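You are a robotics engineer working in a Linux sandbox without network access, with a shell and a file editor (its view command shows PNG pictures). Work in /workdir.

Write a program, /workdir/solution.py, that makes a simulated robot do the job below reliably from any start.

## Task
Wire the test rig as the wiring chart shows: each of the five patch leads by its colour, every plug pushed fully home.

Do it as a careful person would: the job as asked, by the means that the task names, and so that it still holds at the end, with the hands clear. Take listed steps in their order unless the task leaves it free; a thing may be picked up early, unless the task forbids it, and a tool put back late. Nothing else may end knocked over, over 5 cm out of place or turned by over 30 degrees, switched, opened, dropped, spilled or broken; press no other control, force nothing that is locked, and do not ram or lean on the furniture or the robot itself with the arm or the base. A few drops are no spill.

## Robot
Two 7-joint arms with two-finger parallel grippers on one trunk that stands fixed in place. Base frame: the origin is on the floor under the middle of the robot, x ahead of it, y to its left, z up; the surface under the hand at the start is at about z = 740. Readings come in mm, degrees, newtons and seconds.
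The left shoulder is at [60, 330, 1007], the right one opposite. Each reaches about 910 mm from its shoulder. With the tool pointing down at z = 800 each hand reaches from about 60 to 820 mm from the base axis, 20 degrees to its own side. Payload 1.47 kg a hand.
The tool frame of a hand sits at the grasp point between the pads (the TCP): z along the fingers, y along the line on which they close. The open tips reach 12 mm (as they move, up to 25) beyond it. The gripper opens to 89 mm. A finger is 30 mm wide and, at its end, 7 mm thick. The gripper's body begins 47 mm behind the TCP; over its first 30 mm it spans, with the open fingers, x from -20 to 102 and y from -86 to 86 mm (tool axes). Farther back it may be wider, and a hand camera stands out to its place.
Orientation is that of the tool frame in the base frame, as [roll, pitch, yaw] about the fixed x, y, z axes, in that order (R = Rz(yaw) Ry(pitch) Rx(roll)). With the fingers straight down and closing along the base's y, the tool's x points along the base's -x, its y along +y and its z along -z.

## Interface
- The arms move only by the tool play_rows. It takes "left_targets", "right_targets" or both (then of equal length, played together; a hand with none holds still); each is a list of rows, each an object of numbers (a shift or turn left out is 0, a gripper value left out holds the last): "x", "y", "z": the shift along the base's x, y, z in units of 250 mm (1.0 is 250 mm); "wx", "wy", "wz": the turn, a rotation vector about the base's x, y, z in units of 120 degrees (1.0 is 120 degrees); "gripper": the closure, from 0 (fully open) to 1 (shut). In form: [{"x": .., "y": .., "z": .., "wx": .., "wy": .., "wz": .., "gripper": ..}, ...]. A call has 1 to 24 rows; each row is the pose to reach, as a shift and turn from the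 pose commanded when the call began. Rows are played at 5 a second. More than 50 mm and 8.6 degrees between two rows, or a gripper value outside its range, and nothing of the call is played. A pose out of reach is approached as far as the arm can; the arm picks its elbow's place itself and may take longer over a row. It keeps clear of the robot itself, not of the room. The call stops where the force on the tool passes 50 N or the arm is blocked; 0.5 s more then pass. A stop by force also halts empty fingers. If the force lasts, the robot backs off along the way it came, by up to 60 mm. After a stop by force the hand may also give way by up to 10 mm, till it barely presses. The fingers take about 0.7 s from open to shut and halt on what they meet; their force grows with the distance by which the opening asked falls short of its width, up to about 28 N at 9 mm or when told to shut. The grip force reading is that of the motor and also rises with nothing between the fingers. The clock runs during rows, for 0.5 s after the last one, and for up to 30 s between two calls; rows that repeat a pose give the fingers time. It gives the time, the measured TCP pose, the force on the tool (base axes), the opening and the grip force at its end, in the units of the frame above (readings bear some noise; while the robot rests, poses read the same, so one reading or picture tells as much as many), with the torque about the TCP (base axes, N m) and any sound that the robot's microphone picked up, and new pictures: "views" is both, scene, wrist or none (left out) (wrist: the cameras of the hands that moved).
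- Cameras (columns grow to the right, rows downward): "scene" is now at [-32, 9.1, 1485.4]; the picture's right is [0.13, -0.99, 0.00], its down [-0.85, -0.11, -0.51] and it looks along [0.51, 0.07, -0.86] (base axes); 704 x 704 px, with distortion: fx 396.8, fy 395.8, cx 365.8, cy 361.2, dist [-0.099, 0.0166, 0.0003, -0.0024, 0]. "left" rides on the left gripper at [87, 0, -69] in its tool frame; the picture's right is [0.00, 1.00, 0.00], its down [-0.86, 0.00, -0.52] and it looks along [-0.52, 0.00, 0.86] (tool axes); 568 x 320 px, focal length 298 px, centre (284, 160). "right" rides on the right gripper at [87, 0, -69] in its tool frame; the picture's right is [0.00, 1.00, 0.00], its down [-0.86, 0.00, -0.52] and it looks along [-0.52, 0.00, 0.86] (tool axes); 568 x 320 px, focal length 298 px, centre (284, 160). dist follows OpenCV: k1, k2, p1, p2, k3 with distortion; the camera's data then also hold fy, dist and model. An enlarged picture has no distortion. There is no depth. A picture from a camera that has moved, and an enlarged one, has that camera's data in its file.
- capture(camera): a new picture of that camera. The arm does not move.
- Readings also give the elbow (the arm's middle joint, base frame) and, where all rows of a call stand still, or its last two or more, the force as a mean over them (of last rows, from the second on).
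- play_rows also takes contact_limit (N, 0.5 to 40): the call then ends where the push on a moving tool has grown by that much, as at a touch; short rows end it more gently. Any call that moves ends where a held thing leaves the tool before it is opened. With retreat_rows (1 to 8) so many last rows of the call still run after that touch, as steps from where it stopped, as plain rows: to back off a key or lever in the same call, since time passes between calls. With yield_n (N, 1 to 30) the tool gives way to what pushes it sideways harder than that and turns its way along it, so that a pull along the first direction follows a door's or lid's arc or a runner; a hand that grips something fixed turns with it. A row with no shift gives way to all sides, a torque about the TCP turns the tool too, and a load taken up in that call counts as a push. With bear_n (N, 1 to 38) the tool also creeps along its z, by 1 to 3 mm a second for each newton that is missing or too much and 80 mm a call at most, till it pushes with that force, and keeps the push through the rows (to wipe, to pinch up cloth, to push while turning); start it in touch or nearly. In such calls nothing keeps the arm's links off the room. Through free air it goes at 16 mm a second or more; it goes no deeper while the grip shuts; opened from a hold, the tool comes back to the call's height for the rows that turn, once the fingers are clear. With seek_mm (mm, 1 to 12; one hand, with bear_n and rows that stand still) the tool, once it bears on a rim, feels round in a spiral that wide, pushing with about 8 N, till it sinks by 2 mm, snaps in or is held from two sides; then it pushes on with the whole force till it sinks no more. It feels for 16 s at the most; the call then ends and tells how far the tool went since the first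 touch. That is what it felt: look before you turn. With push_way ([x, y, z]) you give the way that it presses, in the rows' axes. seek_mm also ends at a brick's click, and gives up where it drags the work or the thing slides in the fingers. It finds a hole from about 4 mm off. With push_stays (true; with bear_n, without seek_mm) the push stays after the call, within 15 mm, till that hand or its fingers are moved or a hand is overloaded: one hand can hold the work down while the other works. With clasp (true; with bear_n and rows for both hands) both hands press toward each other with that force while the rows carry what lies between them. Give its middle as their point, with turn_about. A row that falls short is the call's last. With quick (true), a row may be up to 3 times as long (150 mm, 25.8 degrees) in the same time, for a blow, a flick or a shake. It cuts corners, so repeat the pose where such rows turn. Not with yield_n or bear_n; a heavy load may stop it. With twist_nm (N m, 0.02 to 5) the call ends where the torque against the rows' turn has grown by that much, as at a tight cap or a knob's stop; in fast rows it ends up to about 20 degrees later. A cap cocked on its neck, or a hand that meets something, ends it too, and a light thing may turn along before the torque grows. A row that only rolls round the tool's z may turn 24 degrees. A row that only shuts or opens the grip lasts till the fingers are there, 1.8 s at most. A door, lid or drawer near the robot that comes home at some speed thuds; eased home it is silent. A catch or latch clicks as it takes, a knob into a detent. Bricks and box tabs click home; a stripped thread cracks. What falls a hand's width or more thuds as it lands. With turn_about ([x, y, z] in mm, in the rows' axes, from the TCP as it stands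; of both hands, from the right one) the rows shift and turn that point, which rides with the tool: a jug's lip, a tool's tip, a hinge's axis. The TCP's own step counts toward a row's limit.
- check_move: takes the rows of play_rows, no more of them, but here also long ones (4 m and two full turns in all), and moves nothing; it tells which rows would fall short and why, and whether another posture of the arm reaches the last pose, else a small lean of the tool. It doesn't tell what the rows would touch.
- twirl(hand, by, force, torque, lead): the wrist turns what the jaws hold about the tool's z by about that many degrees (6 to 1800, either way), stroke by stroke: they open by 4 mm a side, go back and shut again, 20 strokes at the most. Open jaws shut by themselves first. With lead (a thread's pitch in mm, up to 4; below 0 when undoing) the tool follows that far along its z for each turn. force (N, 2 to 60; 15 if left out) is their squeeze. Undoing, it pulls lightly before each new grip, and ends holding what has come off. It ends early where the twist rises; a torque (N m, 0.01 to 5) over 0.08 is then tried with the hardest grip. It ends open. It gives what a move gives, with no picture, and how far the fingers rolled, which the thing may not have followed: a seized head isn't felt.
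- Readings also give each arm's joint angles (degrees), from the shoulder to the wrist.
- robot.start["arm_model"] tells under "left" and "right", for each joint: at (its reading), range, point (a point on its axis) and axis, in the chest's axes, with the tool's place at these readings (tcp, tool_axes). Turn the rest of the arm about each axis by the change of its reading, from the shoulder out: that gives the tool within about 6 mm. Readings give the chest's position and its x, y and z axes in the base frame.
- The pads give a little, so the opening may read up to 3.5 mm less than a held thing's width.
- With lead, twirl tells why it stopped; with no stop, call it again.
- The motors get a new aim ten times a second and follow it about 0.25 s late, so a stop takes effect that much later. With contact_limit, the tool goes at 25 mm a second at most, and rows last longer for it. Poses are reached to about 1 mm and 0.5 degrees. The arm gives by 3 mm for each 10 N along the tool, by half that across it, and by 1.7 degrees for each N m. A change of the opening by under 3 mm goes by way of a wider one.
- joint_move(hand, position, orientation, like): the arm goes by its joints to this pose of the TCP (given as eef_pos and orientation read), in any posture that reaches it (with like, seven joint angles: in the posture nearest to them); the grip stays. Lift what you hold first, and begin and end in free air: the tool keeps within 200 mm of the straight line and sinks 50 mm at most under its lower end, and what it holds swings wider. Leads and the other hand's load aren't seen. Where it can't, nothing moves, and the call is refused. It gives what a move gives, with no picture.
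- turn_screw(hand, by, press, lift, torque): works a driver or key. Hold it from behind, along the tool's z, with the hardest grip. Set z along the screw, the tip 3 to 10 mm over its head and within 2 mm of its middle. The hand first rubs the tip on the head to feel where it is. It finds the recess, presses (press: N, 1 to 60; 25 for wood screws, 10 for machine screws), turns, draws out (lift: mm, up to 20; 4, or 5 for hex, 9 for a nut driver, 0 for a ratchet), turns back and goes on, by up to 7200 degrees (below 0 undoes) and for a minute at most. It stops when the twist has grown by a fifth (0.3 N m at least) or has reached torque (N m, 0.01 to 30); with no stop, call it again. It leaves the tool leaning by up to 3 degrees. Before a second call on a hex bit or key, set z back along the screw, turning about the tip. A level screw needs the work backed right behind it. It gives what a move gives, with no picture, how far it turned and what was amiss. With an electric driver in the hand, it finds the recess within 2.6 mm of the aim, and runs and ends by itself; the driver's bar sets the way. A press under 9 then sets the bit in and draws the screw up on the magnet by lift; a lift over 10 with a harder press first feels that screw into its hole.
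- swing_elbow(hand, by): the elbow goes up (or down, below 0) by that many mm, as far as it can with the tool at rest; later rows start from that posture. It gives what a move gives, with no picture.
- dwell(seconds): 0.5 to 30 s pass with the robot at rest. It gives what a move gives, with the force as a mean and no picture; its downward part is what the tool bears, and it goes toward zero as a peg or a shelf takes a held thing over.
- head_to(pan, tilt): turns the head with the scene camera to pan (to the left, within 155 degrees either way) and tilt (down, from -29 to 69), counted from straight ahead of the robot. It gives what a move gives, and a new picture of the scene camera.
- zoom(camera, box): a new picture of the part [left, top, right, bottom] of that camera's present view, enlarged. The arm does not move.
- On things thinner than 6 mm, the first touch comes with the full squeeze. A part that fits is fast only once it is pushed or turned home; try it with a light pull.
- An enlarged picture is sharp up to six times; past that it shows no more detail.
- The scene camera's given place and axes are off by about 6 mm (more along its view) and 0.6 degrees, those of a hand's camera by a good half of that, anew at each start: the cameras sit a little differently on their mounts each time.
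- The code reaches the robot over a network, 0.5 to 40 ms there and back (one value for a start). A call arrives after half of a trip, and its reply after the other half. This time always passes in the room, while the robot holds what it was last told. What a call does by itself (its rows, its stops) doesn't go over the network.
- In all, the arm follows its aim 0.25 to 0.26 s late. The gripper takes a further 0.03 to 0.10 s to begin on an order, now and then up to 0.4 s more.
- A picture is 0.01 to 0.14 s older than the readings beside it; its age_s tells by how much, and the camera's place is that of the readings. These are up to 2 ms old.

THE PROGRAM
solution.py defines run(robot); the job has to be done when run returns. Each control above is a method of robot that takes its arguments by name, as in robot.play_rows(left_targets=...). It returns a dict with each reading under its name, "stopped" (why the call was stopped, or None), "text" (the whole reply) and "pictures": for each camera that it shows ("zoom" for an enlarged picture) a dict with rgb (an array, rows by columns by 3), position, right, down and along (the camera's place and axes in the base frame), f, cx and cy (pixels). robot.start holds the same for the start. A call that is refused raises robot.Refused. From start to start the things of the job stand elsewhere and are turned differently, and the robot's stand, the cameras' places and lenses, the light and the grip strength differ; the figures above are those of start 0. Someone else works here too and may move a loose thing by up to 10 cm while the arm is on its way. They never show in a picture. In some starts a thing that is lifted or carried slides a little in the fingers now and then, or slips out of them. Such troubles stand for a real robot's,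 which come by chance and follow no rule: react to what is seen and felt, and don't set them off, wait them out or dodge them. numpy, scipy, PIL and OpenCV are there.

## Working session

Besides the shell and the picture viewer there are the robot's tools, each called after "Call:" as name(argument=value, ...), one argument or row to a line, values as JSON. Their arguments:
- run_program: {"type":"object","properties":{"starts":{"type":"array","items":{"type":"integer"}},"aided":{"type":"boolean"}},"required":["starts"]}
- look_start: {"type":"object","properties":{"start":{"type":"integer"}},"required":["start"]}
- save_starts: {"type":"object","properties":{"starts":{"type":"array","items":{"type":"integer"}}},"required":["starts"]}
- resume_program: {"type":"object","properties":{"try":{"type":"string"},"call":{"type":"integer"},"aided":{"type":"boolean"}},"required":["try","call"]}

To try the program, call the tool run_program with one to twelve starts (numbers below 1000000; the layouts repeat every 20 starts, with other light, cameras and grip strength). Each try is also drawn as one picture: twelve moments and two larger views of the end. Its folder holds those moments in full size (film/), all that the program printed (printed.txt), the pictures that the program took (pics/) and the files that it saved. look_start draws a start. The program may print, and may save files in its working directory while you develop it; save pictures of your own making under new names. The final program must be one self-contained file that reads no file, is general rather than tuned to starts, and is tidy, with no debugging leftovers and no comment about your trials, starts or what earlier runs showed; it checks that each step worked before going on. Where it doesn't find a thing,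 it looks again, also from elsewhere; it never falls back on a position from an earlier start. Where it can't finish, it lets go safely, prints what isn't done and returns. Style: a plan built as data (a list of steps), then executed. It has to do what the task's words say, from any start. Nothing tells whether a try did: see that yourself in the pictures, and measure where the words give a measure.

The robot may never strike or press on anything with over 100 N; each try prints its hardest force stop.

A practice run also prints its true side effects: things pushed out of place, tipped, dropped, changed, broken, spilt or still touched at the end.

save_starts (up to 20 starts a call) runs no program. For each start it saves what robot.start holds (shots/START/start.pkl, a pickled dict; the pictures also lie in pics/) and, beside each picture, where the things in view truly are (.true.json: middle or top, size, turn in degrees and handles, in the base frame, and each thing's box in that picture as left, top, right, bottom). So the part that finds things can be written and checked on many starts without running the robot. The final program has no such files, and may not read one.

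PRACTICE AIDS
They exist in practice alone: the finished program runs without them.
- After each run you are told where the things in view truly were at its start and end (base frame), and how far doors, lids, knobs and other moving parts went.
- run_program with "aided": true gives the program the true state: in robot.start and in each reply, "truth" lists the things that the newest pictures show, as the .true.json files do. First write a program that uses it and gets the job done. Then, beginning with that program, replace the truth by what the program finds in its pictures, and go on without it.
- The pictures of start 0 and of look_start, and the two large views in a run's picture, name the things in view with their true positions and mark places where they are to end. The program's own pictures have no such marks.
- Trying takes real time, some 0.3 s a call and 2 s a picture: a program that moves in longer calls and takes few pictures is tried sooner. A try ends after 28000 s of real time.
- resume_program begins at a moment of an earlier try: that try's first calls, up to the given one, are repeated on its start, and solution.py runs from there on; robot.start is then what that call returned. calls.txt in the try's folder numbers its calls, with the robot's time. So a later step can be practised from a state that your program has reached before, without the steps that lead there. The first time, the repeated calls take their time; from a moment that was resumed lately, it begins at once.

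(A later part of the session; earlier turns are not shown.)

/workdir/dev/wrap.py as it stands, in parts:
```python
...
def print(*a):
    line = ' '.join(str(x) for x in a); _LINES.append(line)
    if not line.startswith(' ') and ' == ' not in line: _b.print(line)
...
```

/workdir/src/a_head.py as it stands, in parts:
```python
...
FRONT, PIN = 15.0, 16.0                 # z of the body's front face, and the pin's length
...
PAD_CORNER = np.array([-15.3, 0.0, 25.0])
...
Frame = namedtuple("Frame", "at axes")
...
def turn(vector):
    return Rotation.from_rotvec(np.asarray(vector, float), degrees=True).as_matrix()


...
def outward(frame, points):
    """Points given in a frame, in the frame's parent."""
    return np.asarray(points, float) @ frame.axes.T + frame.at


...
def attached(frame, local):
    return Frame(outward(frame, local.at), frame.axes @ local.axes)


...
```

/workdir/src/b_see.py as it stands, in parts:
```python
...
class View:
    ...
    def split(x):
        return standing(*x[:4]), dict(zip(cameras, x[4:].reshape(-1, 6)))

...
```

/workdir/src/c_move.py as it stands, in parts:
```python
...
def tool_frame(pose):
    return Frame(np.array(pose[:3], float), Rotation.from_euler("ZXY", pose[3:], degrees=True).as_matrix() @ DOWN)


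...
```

View /workdir/v/b.png

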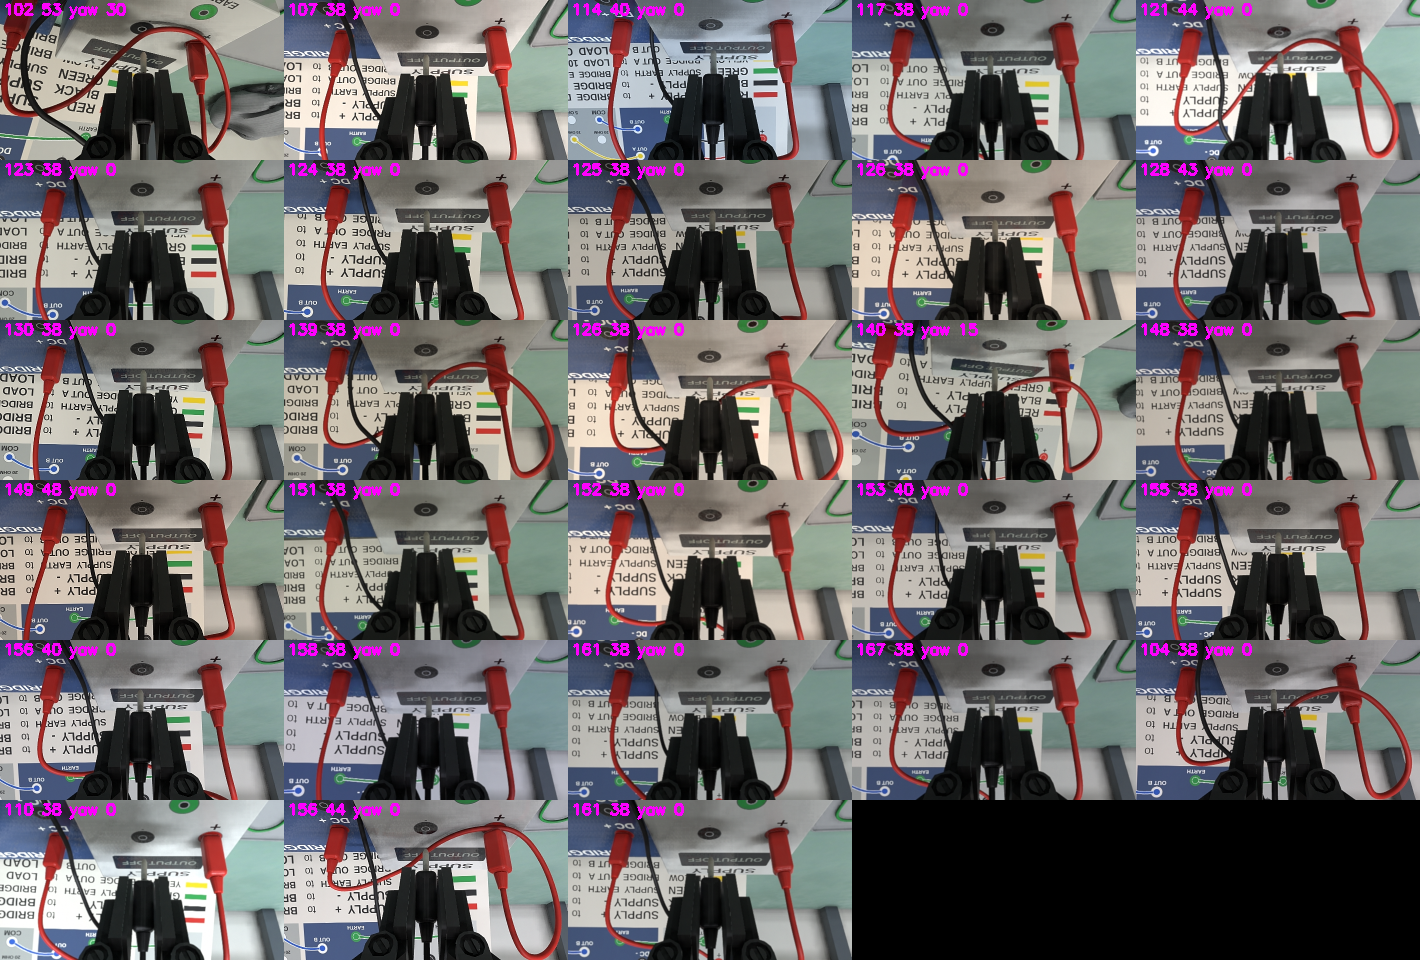

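View /workdir/v/c.png

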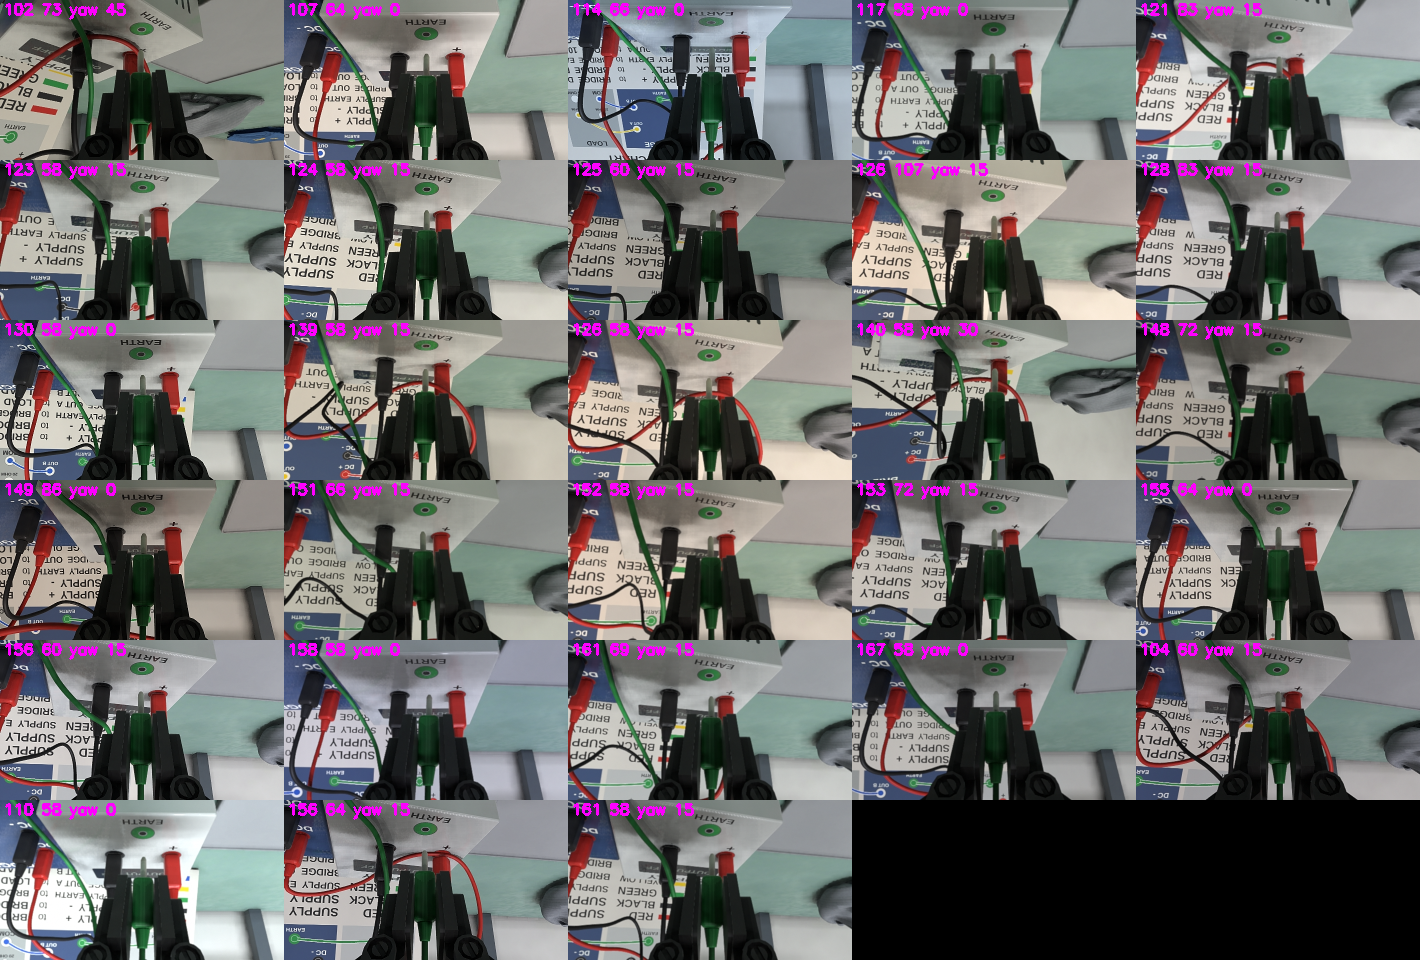

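View /workdir/v/d.png

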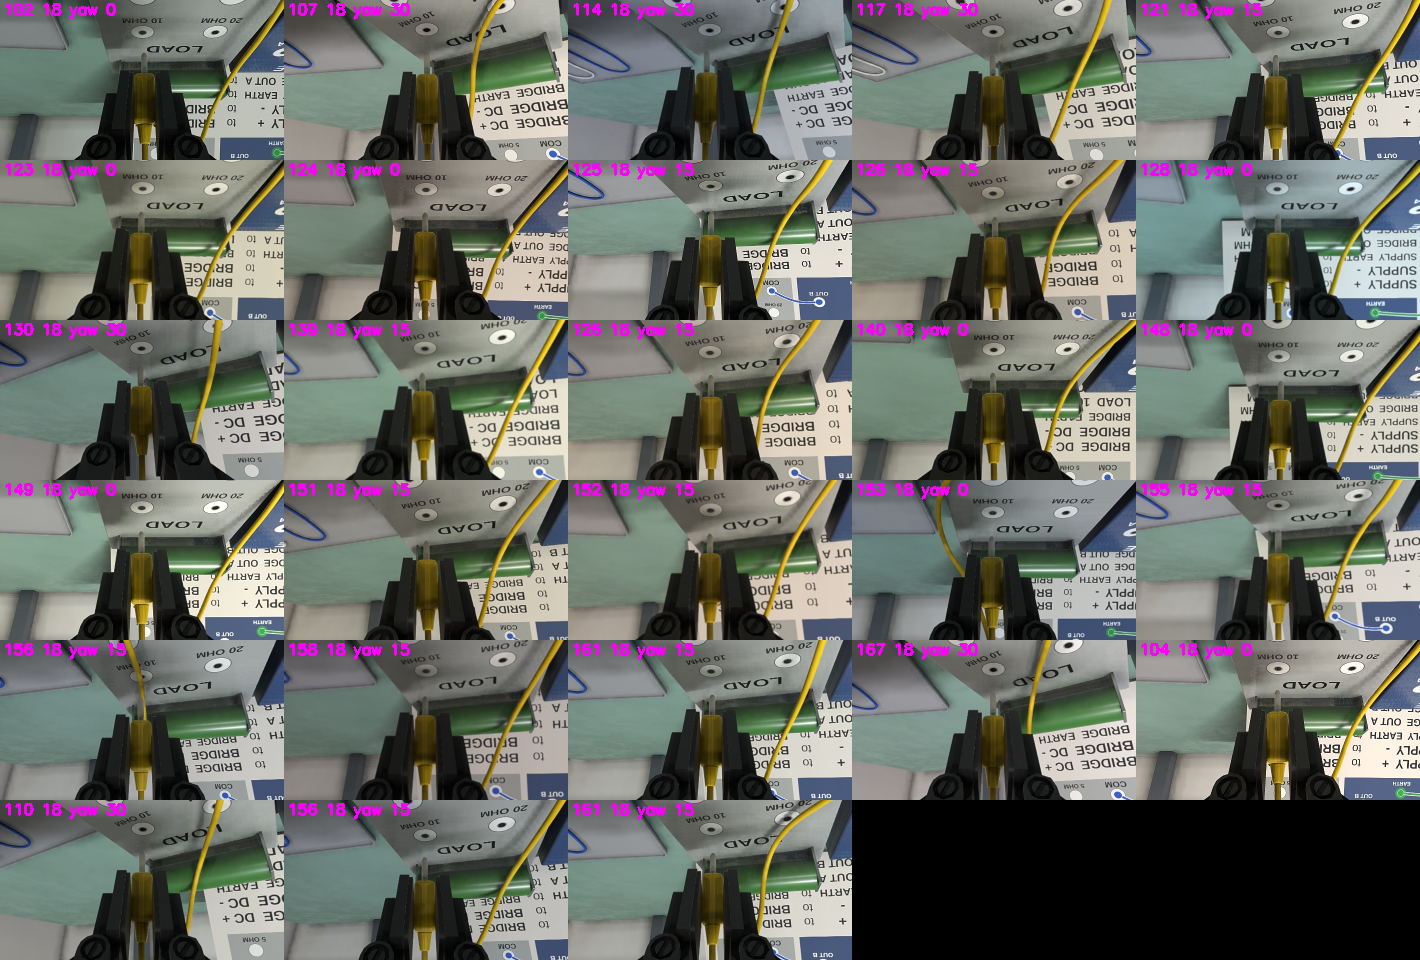

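View /workdir/v/a.png

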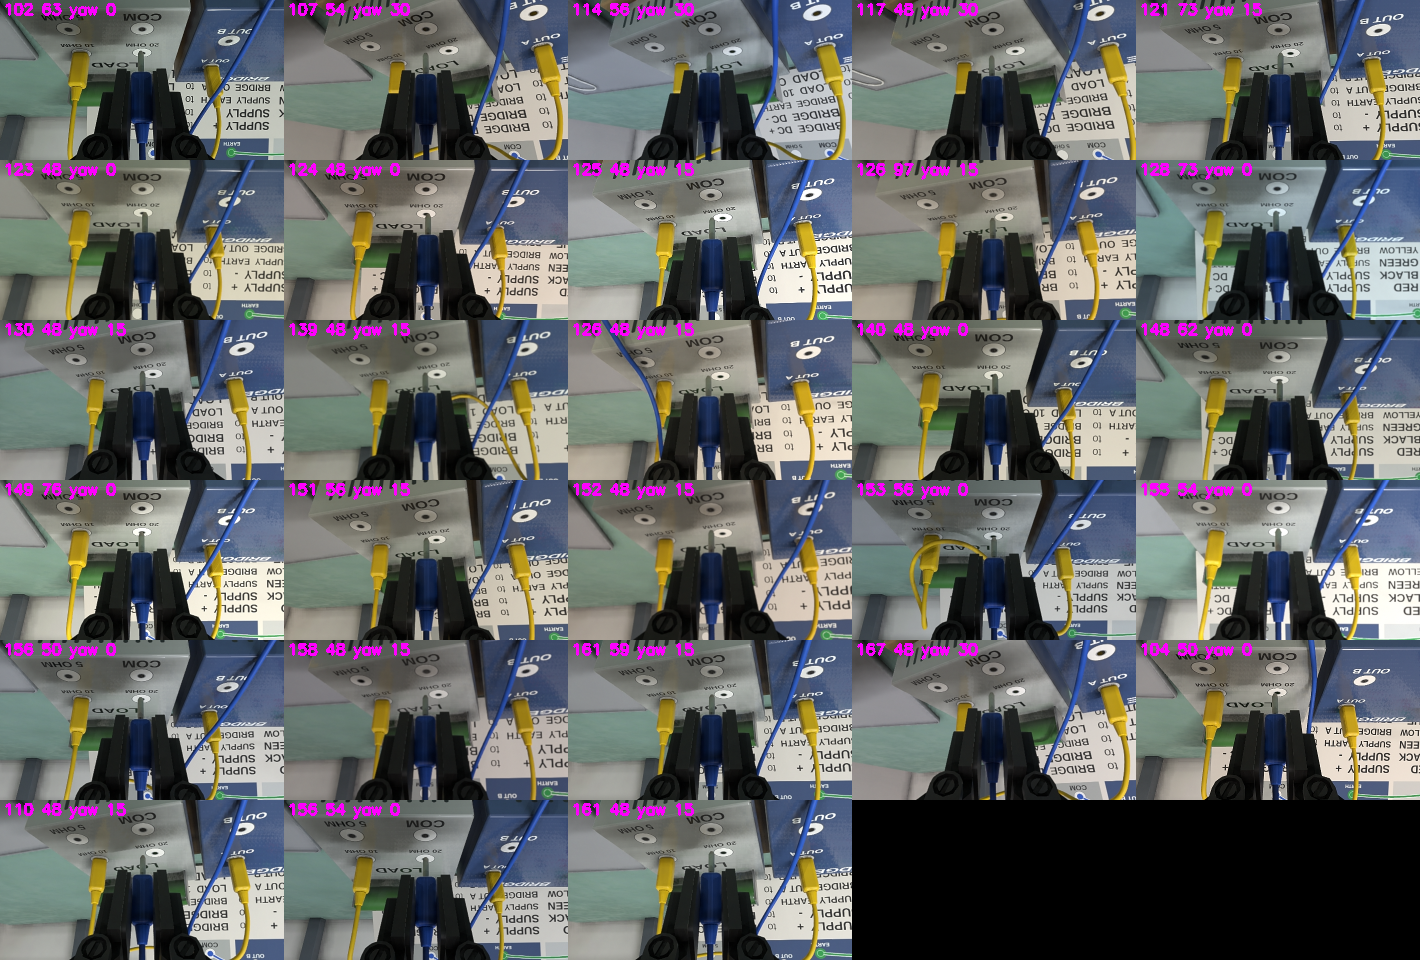

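```bash
cd /workdir; python3 - <<'EOF'
import re,glob,numpy as np
exec(open('src/a_head.py').read()); exec(open('src/b_see.py').read()); exec(open('src/c_move.py').read())
R=[]
for p in sorted(glob.glob('runs/0*/dev.txt')):
    if p[5:8]<'016': continue
    g=None; pose=None; npress=0
    for l in open(p):
        m=re.search(r'grip #.*held \[(.*?)\] slant (\S+)',l)
        if m: g=Frame(np.array(m[1].split(),float),turn([0,90-float(m[2]),0])); pose=None
        m=re.search(r' n8 (\[.*?\]) F .*snap',l)
        if m and g is not None and pose is None: pose=eval(m[1])
        m=re.match(r'  after (.*?) \[\s*(\S+)\s+(\S+)\s+(\S+)\s*\] (.*)',l)
        if m and pose is not None:
            s=np.array([float(m[k]) for k in (2,3,4)]); T=tool_frame(pose)
            z=[c[2] for c,_,t in eval(m[5]) if np.linalg.norm((c-s)[:2])<3 and c[2]>s[2]]
            R.append((round(outward(attached(T,g),[0,0,FRONT])[2]-s[2],1),z,p[5:17],m[1],round(outward(T,PAD_CORNER*[-1,1,1])[2]-s[2],1)))
            g=pose=None
R.sort(reverse=True)
for r in R[:25]: print(r)
print(len(R),np.percentile([r[0] for r in R],[1,10,50,90,95,99]))
print([r for r in R if r[1] and r[1][0] not in (807,827)])
EOF
```

```text
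(np.float64(20.3), [], '023_start126', 'BRIDGE DC -', np.float64(22.0))
(np.float64(20.2), [], '023_start126', 'BRIDGE DC -', np.float64(21.4))
(np.float64(20.0), [], '024_start149', 'BRIDGE DC +', np.float64(20.7))
(np.float64(19.7), [], '023_start102', 'BRIDGE DC +', np.float64(22.4))
(np.float64(19.6), [], '021_start121', 'BRIDGE DC -', np.float64(22.1))
(np.float64(19.6), [], '021_start121', 'BRIDGE DC +', np.float64(21.8))
(np.float64(1.8), [827.0], '024_start161', 'SUPPLY +', np.float64(5.1))
(np.float64(1.6), [808.0], '018_start110', 'BRIDGE DC +', np.float64(-0.3))
(np.float64(1.2), [829.0], '025_start156', 'SUPPLY +', np.float64(2.4))
(np.float64(1.1), [807.0], '025_start156', 'BRIDGE EARTH', np.float64(3.7))
(np.float64(1.0), [828.0], '018_start118', 'SUPPLY -', np.float64(-0.9))
(np.float64(1.0), [809.0], '018_start104', 'LOAD 10 OHM', np.float64(-0.6))
(np.float64(0.8), [807.0], '025_start156', 'LOAD 10 OHM', np.float64(-0.4))
(np.float64(0.7), [808.0], '018_start110', 'BRIDGE DC -', np.float64(-0.1))
(np.float64(0.6), [828.0], '024_start156', 'SUPPLY +', np.float64(2.2))
(np.float64(0.6), [807.0], '024_start167', 'BRIDGE EARTH', np.float64(4.2))
(np.float64(0.6), [807.0], '024_start156', 'LOAD 10 OHM', np.float64(-0.2))
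(np.float64(0.5), [807.0], '024_start151', 'BRIDGE OUT A', np.float64(2.4))
(np.float64(0.5), [807.0], '023_start130', 'BRIDGE OUT A', np.float64(2.3))
(np.float64(0.4), [827.0], '023_start102', 'SUPPLY EARTH', np.float64(1.8))
(np.float64(0.4), [827.0], '016_start42/', 'SUPPLY -', np.float64(1.5))
(np.float64(0.4), [807.0], '025_start104', 'BRIDGE DC -', np.float64(1.6))
(np.float64(0.4), [807.0], '024_start161', 'BRIDGE OUT A', np.float64(2.4))
(np.float64(0.4), [807.0], '024_start148', 'BRIDGE OUT A', np.float64(2.4))
(np.float64(0.4), [807.0], '023_start123', 'BRIDGE EARTH', np.float64(1.3))
472 [-2.264 -0.4   -0.1    0.2    0.4   19.6  ]
[(np.float64(1.6), [808.0], '018_start110', 'BRIDGE DC +', np.float64(-0.3)), (np.float64(1.2), [829.0], '025_start156', 'SUPPLY +', np.float64(2.4)), (np.float64(1.0), [828.0], '018_start118', 'SUPPLY -', np.float64(-0.9)), (np.float64(1.0), [809.0], '018_start104', 'LOAD 10 OHM', np.float64(-0.6)), (np.float64(0.7), [808.0], '018_start110', 'BRIDGE DC -', np.float64(-0.1)), (np.float64(0.6), [828.0], '024_start156', 'SUPPLY +', np.float64(2.2))]
```

```bash
cd /workdir; cat src/a_head.py; cat dev/build.sh; cat dev/ed.py
```

```text
"""Wire the test rig as its chart shows.

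The head camera finds the rig and reads the chart.  Each plug is measured with a hand camera,
taken with a leaning grip so that it can be turned pin down, aimed by sight and pushed till it
snaps home.  While the first plug of a lead is carried, the second one hangs from it and is laid
on the free table in front of the rig, where it is picked up next.

Units are mm, degrees and newtons.  A hand's pose is [x, y, z, yaw, roll, lean]: at zero angles the
fingers point down with the camera toward the robot, and a positive lean tips the wrist away from
the camera's side.
"""
from collections import namedtuple
from contextlib import suppress
from functools import lru_cache
from itertools import islice, product

import cv2
import numpy as np
from scipy.ndimage import maximum_filter
from scipy.optimize import least_squares
from scipy.signal import fftconvolve
from scipy.spatial.transform import Rotation

# The rig in its own frame: from the middle of its foot, x to its back, y to the supply's end.
SOCKETS = {
    "SUPPLY +": (-12, 172, 75), "SUPPLY -": (-12, 124, 75), "SUPPLY EARTH": (-48, 148, 75),
    "BRIDGE DC +": (22, 48, 55), "BRIDGE DC -": (-13, 48, 55), "BRIDGE EARTH": (-48, 12, 55),
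    "BRIDGE OUT A": (22, -44, 55), "BRIDGE OUT B": (-30, -44, 55),
    "LOAD 20 OHM": (-10, -112, 55), "LOAD 10 OHM": (-10, -164, 55),
    "LOAD COM": (-48, -112, 55), "LOAD 5 OHM": (-48, -164, 55),
}
SOCKET_POINTS = np.array(list(SOCKETS.values()), float)
RING_RADIUS = 7.9
RING_COLOURS = {"+": "red", "-": "black", "EARTH": "green"}     # by the last word of a socket's name
RIG_BOXES = [
    ((-80, -205, 0), (80, 205, 15)),    # board
    ((-70, 88, 0), (70, 208, 75)),      # supply
    ((-70, -73, 0), (70, 77, 55)),      # bridge
    ((-70, -193, 0), (70, -83, 55)),    # load
    ((35, -186, 0), (68, -90, 87)),     # resistor
]
GREY_SPOTS = np.array([(x, -138, 55) for x in (-55, -45, -35, -15, -5)]
                      + [(x, y, 55) for x in (-15, 0, 15) for y in (-92, -184)], float)
TABLE_Z = 740.0

# The chart in its own frame: from the middle of its foot, x to its back.  Its diagram repeats
# the rig's sockets at nearly full size.
CHART_LEAN, CHART_HALF_WIDTH, CHART_HEIGHT = 28.0, 213.0, 306.0
CHART_UP = np.array([np.sin(np.radians(CHART_LEAN)), 0, np.cos(np.radians(CHART_LEAN))])
CHART_DOTS = (np.outer(0.99 * SOCKET_POINTS[:, 0] + 188, CHART_UP)
              + np.outer(0.98 * SOCKET_POINTS[:, 1], [0, 1, 0]))

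# A plug in its own frame: from the middle of its body, z along the pin.
FRONT, PIN = 15.0, 16.0                 # z of the body's front face, and the pin's length
PIN_RADIUS = 2.0
BODY = np.array([6.2, 6.2, 14.6])       # half sizes of the body's outline
ROUNDING = 2.5
BOOT = ((-16.5, 3.9), (-23.5, 2.8))     # z and radius at two places of the cone behind the body

# The gripper in the tool frame, with a margin.  The fingers' y counts from the pad's face.
PAD_CORNER = np.array([-15.3, 0.0, 25.0])
FINGER_BOXES = [
    ((-15.3, 0, -17), (15.3, 7, 25)),
    ((-9.5, 7, -20), (9.5, 13.5, 17.5)),
    ((-14, 0, -47), (14, 22, -17)),
]
HAND_BOXES = [
    ((-18, -69, -65), (18, 69, -36)),       # knuckles
    ((-29, -57, -90), (29, 57, -44)),       # body
    ((-41, -57, -150), (41, 57, -90)),
    ((72, -19, -100), (108, 19, -62)),      # camera
    ((35, -15, -128), (80, 15, -82)),
    ((-55, -55, -295), (55, 55, -150)),     # wrist
]
HAND_BOUNDS = ((-45, -90, -300), (110, 90, 30))

# For each lead colour but black: weights on log R, G, B, and the level that each sum has to pass.
HUES = {
    "red": [((1, -1, 0), 0.70)],
    "green": [((-0.5, 1, -0.5), 0.40), ((-1, 1, 0), 0.25)],
    "yellow": [((0, 1, -1), 1.00), ((1, -1, 0), -0.15)],
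    "blue": [((-0.25, -0.75, 1), 0.62)],
}
# For black, and for black that mirrors the light: the weight on any tint, and the level of darkness.
BLACKS = {"black": (1.5, 0.8), "shiny black": (4.0, 0.4)}
# The share of its level that a shade still has at a plug's edge.
PALEST = {"red": 0.6, "green": 0.7, "yellow": 0.6, "blue": 0.75, "black": 0.9, "shiny black": 0.9}
SHADES = {**{colour: [colour] for colour in HUES}, "black": list(BLACKS)}

TRAVEL_Z = 990.0        # a hand at this height passes over the wired rig
STAND_OFF = 50.0        # from a plug, for the last look before it is taken
HOVER = PIN + 18.0      # of a plug's front face over its socket, for aiming

# For the left hand, mirrored for the right: a point of the rig, the distance, and yaw, roll, lean.
CALIBRATION_VIEWS = [((-15, 110, 60), 270, (70, 0, 25)), ((-15, 70, 60), 250, (0, 0, 12)),
                     ((-15, 10, 55), 210, (0, 0, -25))]
LEANING_SLANTS = (60, 52, 68, 45, 36)     # grips with which a plug can be put in
UPRIGHT_SLANTS = (15, 30, 0)            # grips that only serve to move it
AIMS = [(0, 0), (0, 0), (1.5, 0), (-1.5, 0), (0, 1.5), (0, -1.5)]       # from the middle of a socket
EASY_POSTURE = [40, -40, -35, 135, -25, 90, -150]
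LEFT_SHOULDER = np.array([60.0, 330.0, 1007.0])
ARM_GIVE = 0.15         # mm for each newton across the tool
WRIST_BEHIND = 260.0    # from the TCP
WRIST_ROOM = 250.0      # from the shoulder; any nearer, and the elbow folds up against its stop

SIDE = {"left": 1, "right": -1}
UP = np.array([0.0, 0.0, 1.0])
DOWN = np.diag([-1.0, 1.0, -1.0])

Frame = namedtuple("Frame", "at axes")
Box = namedtuple("Box", "frame low high")


class Trouble(Exception):
    """A step did not work; it may be tried again."""


# ---------------------------------------------------------------- geometry

def unit(v):
    return v / np.linalg.norm(v, axis=-1, keepdims=True)


def turn(vector):
    return Rotation.from_rotvec(np.asarray(vector, float), degrees=True).as_matrix()


def standing(x, y, z, yaw):
    return Frame(np.array([x, y, z], float), turn(UP * yaw))


def heading(frame):
    return np.degrees(np.arctan2(frame.axes[1, 0], frame.axes[0, 0]))


def outward(frame, points):
    """Points given in a frame, in the frame's parent."""
    return np.asarray(points, float) @ frame.axes.T + frame.at


def inward(frame, points):
    return (np.asarray(points, float) - frame.at) @ frame.axes


def within(frame, other):
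    """Another frame, as seen from a frame."""
    return Frame(inward(frame, other.at), frame.axes.T @ other.axes)


def attached(frame, local):
    return Frame(outward(frame, local.at), frame.axes @ local.axes)


def nudged(frame, change):
    """A frame shifted along and turned about its own axes."""
    return attached(frame, Frame(np.asarray(change[:3], float), turn(change[3:])))


def carrier(frame, local):
    """The frame from which a frame is seen as local."""
    axes = frame.axes @ local.axes.T
    return Frame(frame.at - axes @ local.at, axes)


def along(at, axis):
    """A frame with its z along an axis and its x as far up as it can be."""
    level = unit(np.cross(axis, UP - [1e-3, 0, 0]))
    return Frame(at, np.stack([np.cross(level, axis), level, axis], 1))


def angle_between(a, b):
    return np.degrees(np.arccos(np.clip(a @ b, -1, 1)))


def pin_tip(plug):
    return outward(plug, [0, 0, FRONT + PIN])


def closest_point(rays):
    """The point nearest to rays (origin, direction), and by how much it misses them."""
    across = [np.eye(3) - np.outer(d, d) for _, d in rays]
    point = np.linalg.solve(sum(across), sum(a @ o for a, (o, _) in zip(across, rays)))
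    return point, max(np.linalg.norm(a @ (point - o)) for a, (o, _) in zip(across, rays))


def inside(boxes, points):
    """Whether any of the points lies in any of the boxes."""
    return any(np.all((local > box.low) & (local < box.high), axis=-1).any()
               for box in boxes for local in [inward(box.frame, points)])


def crossings(box, eye, points):
    """Where the lines from an eye through points enter a box (1 is at the point), or infinity."""
    start = inward(box.frame, eye)
    ways = inward(box.frame, points) - start + 1e-9
    ends = np.stack([(box.low - start) / ways, (box.high - start) / ways])
    enter, leave = ends.min(axis=0).max(axis=-1), ends.max(axis=0).min(axis=-1)
    return np.where((enter < leave) & (leave > 0), enter, np.inf)


#!/bin/bash
# build.sh final | dev [verbose] [experiment file]
cd /workdir
cat src/a_head.py src/b_see.py src/c_move.py src/d_job.py > solution.py
if [ "$1" != final ]; then echo "VERBOSE = ${2:-0}" >> solution.py; cat dev/wrap.py >> solution.py; [ -n "$3" ] && cat "$3" >> solution.py; fi
python3 -c "import solution"
def sub(path, old, new):
    path={'a':'src/a_head.py','b':'src/b_see.py','c':'src/c_move.py','d':'src/d_job.py','w':'dev/wrap.py'}.get(path,path)
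    s=open('/workdir/'+path).read(); assert s.count(old)==1, (path, s.count(old), old); open('/workdir/'+path,'w').write(s.replace(old,new))
def cut(path, start, end, new):
    path={'a':'src/a_head.py','b':'src/b_see.py','c':'src/c_move.py','d':'src/d_job.py','w':'dev/wrap.py'}.get(path,path)
    s=open('/workdir/'+path).read(); a=s.index(start); b=s.index(end,a); open('/workdir/'+path,'w').write(s[:a]+new+s[b:])
```

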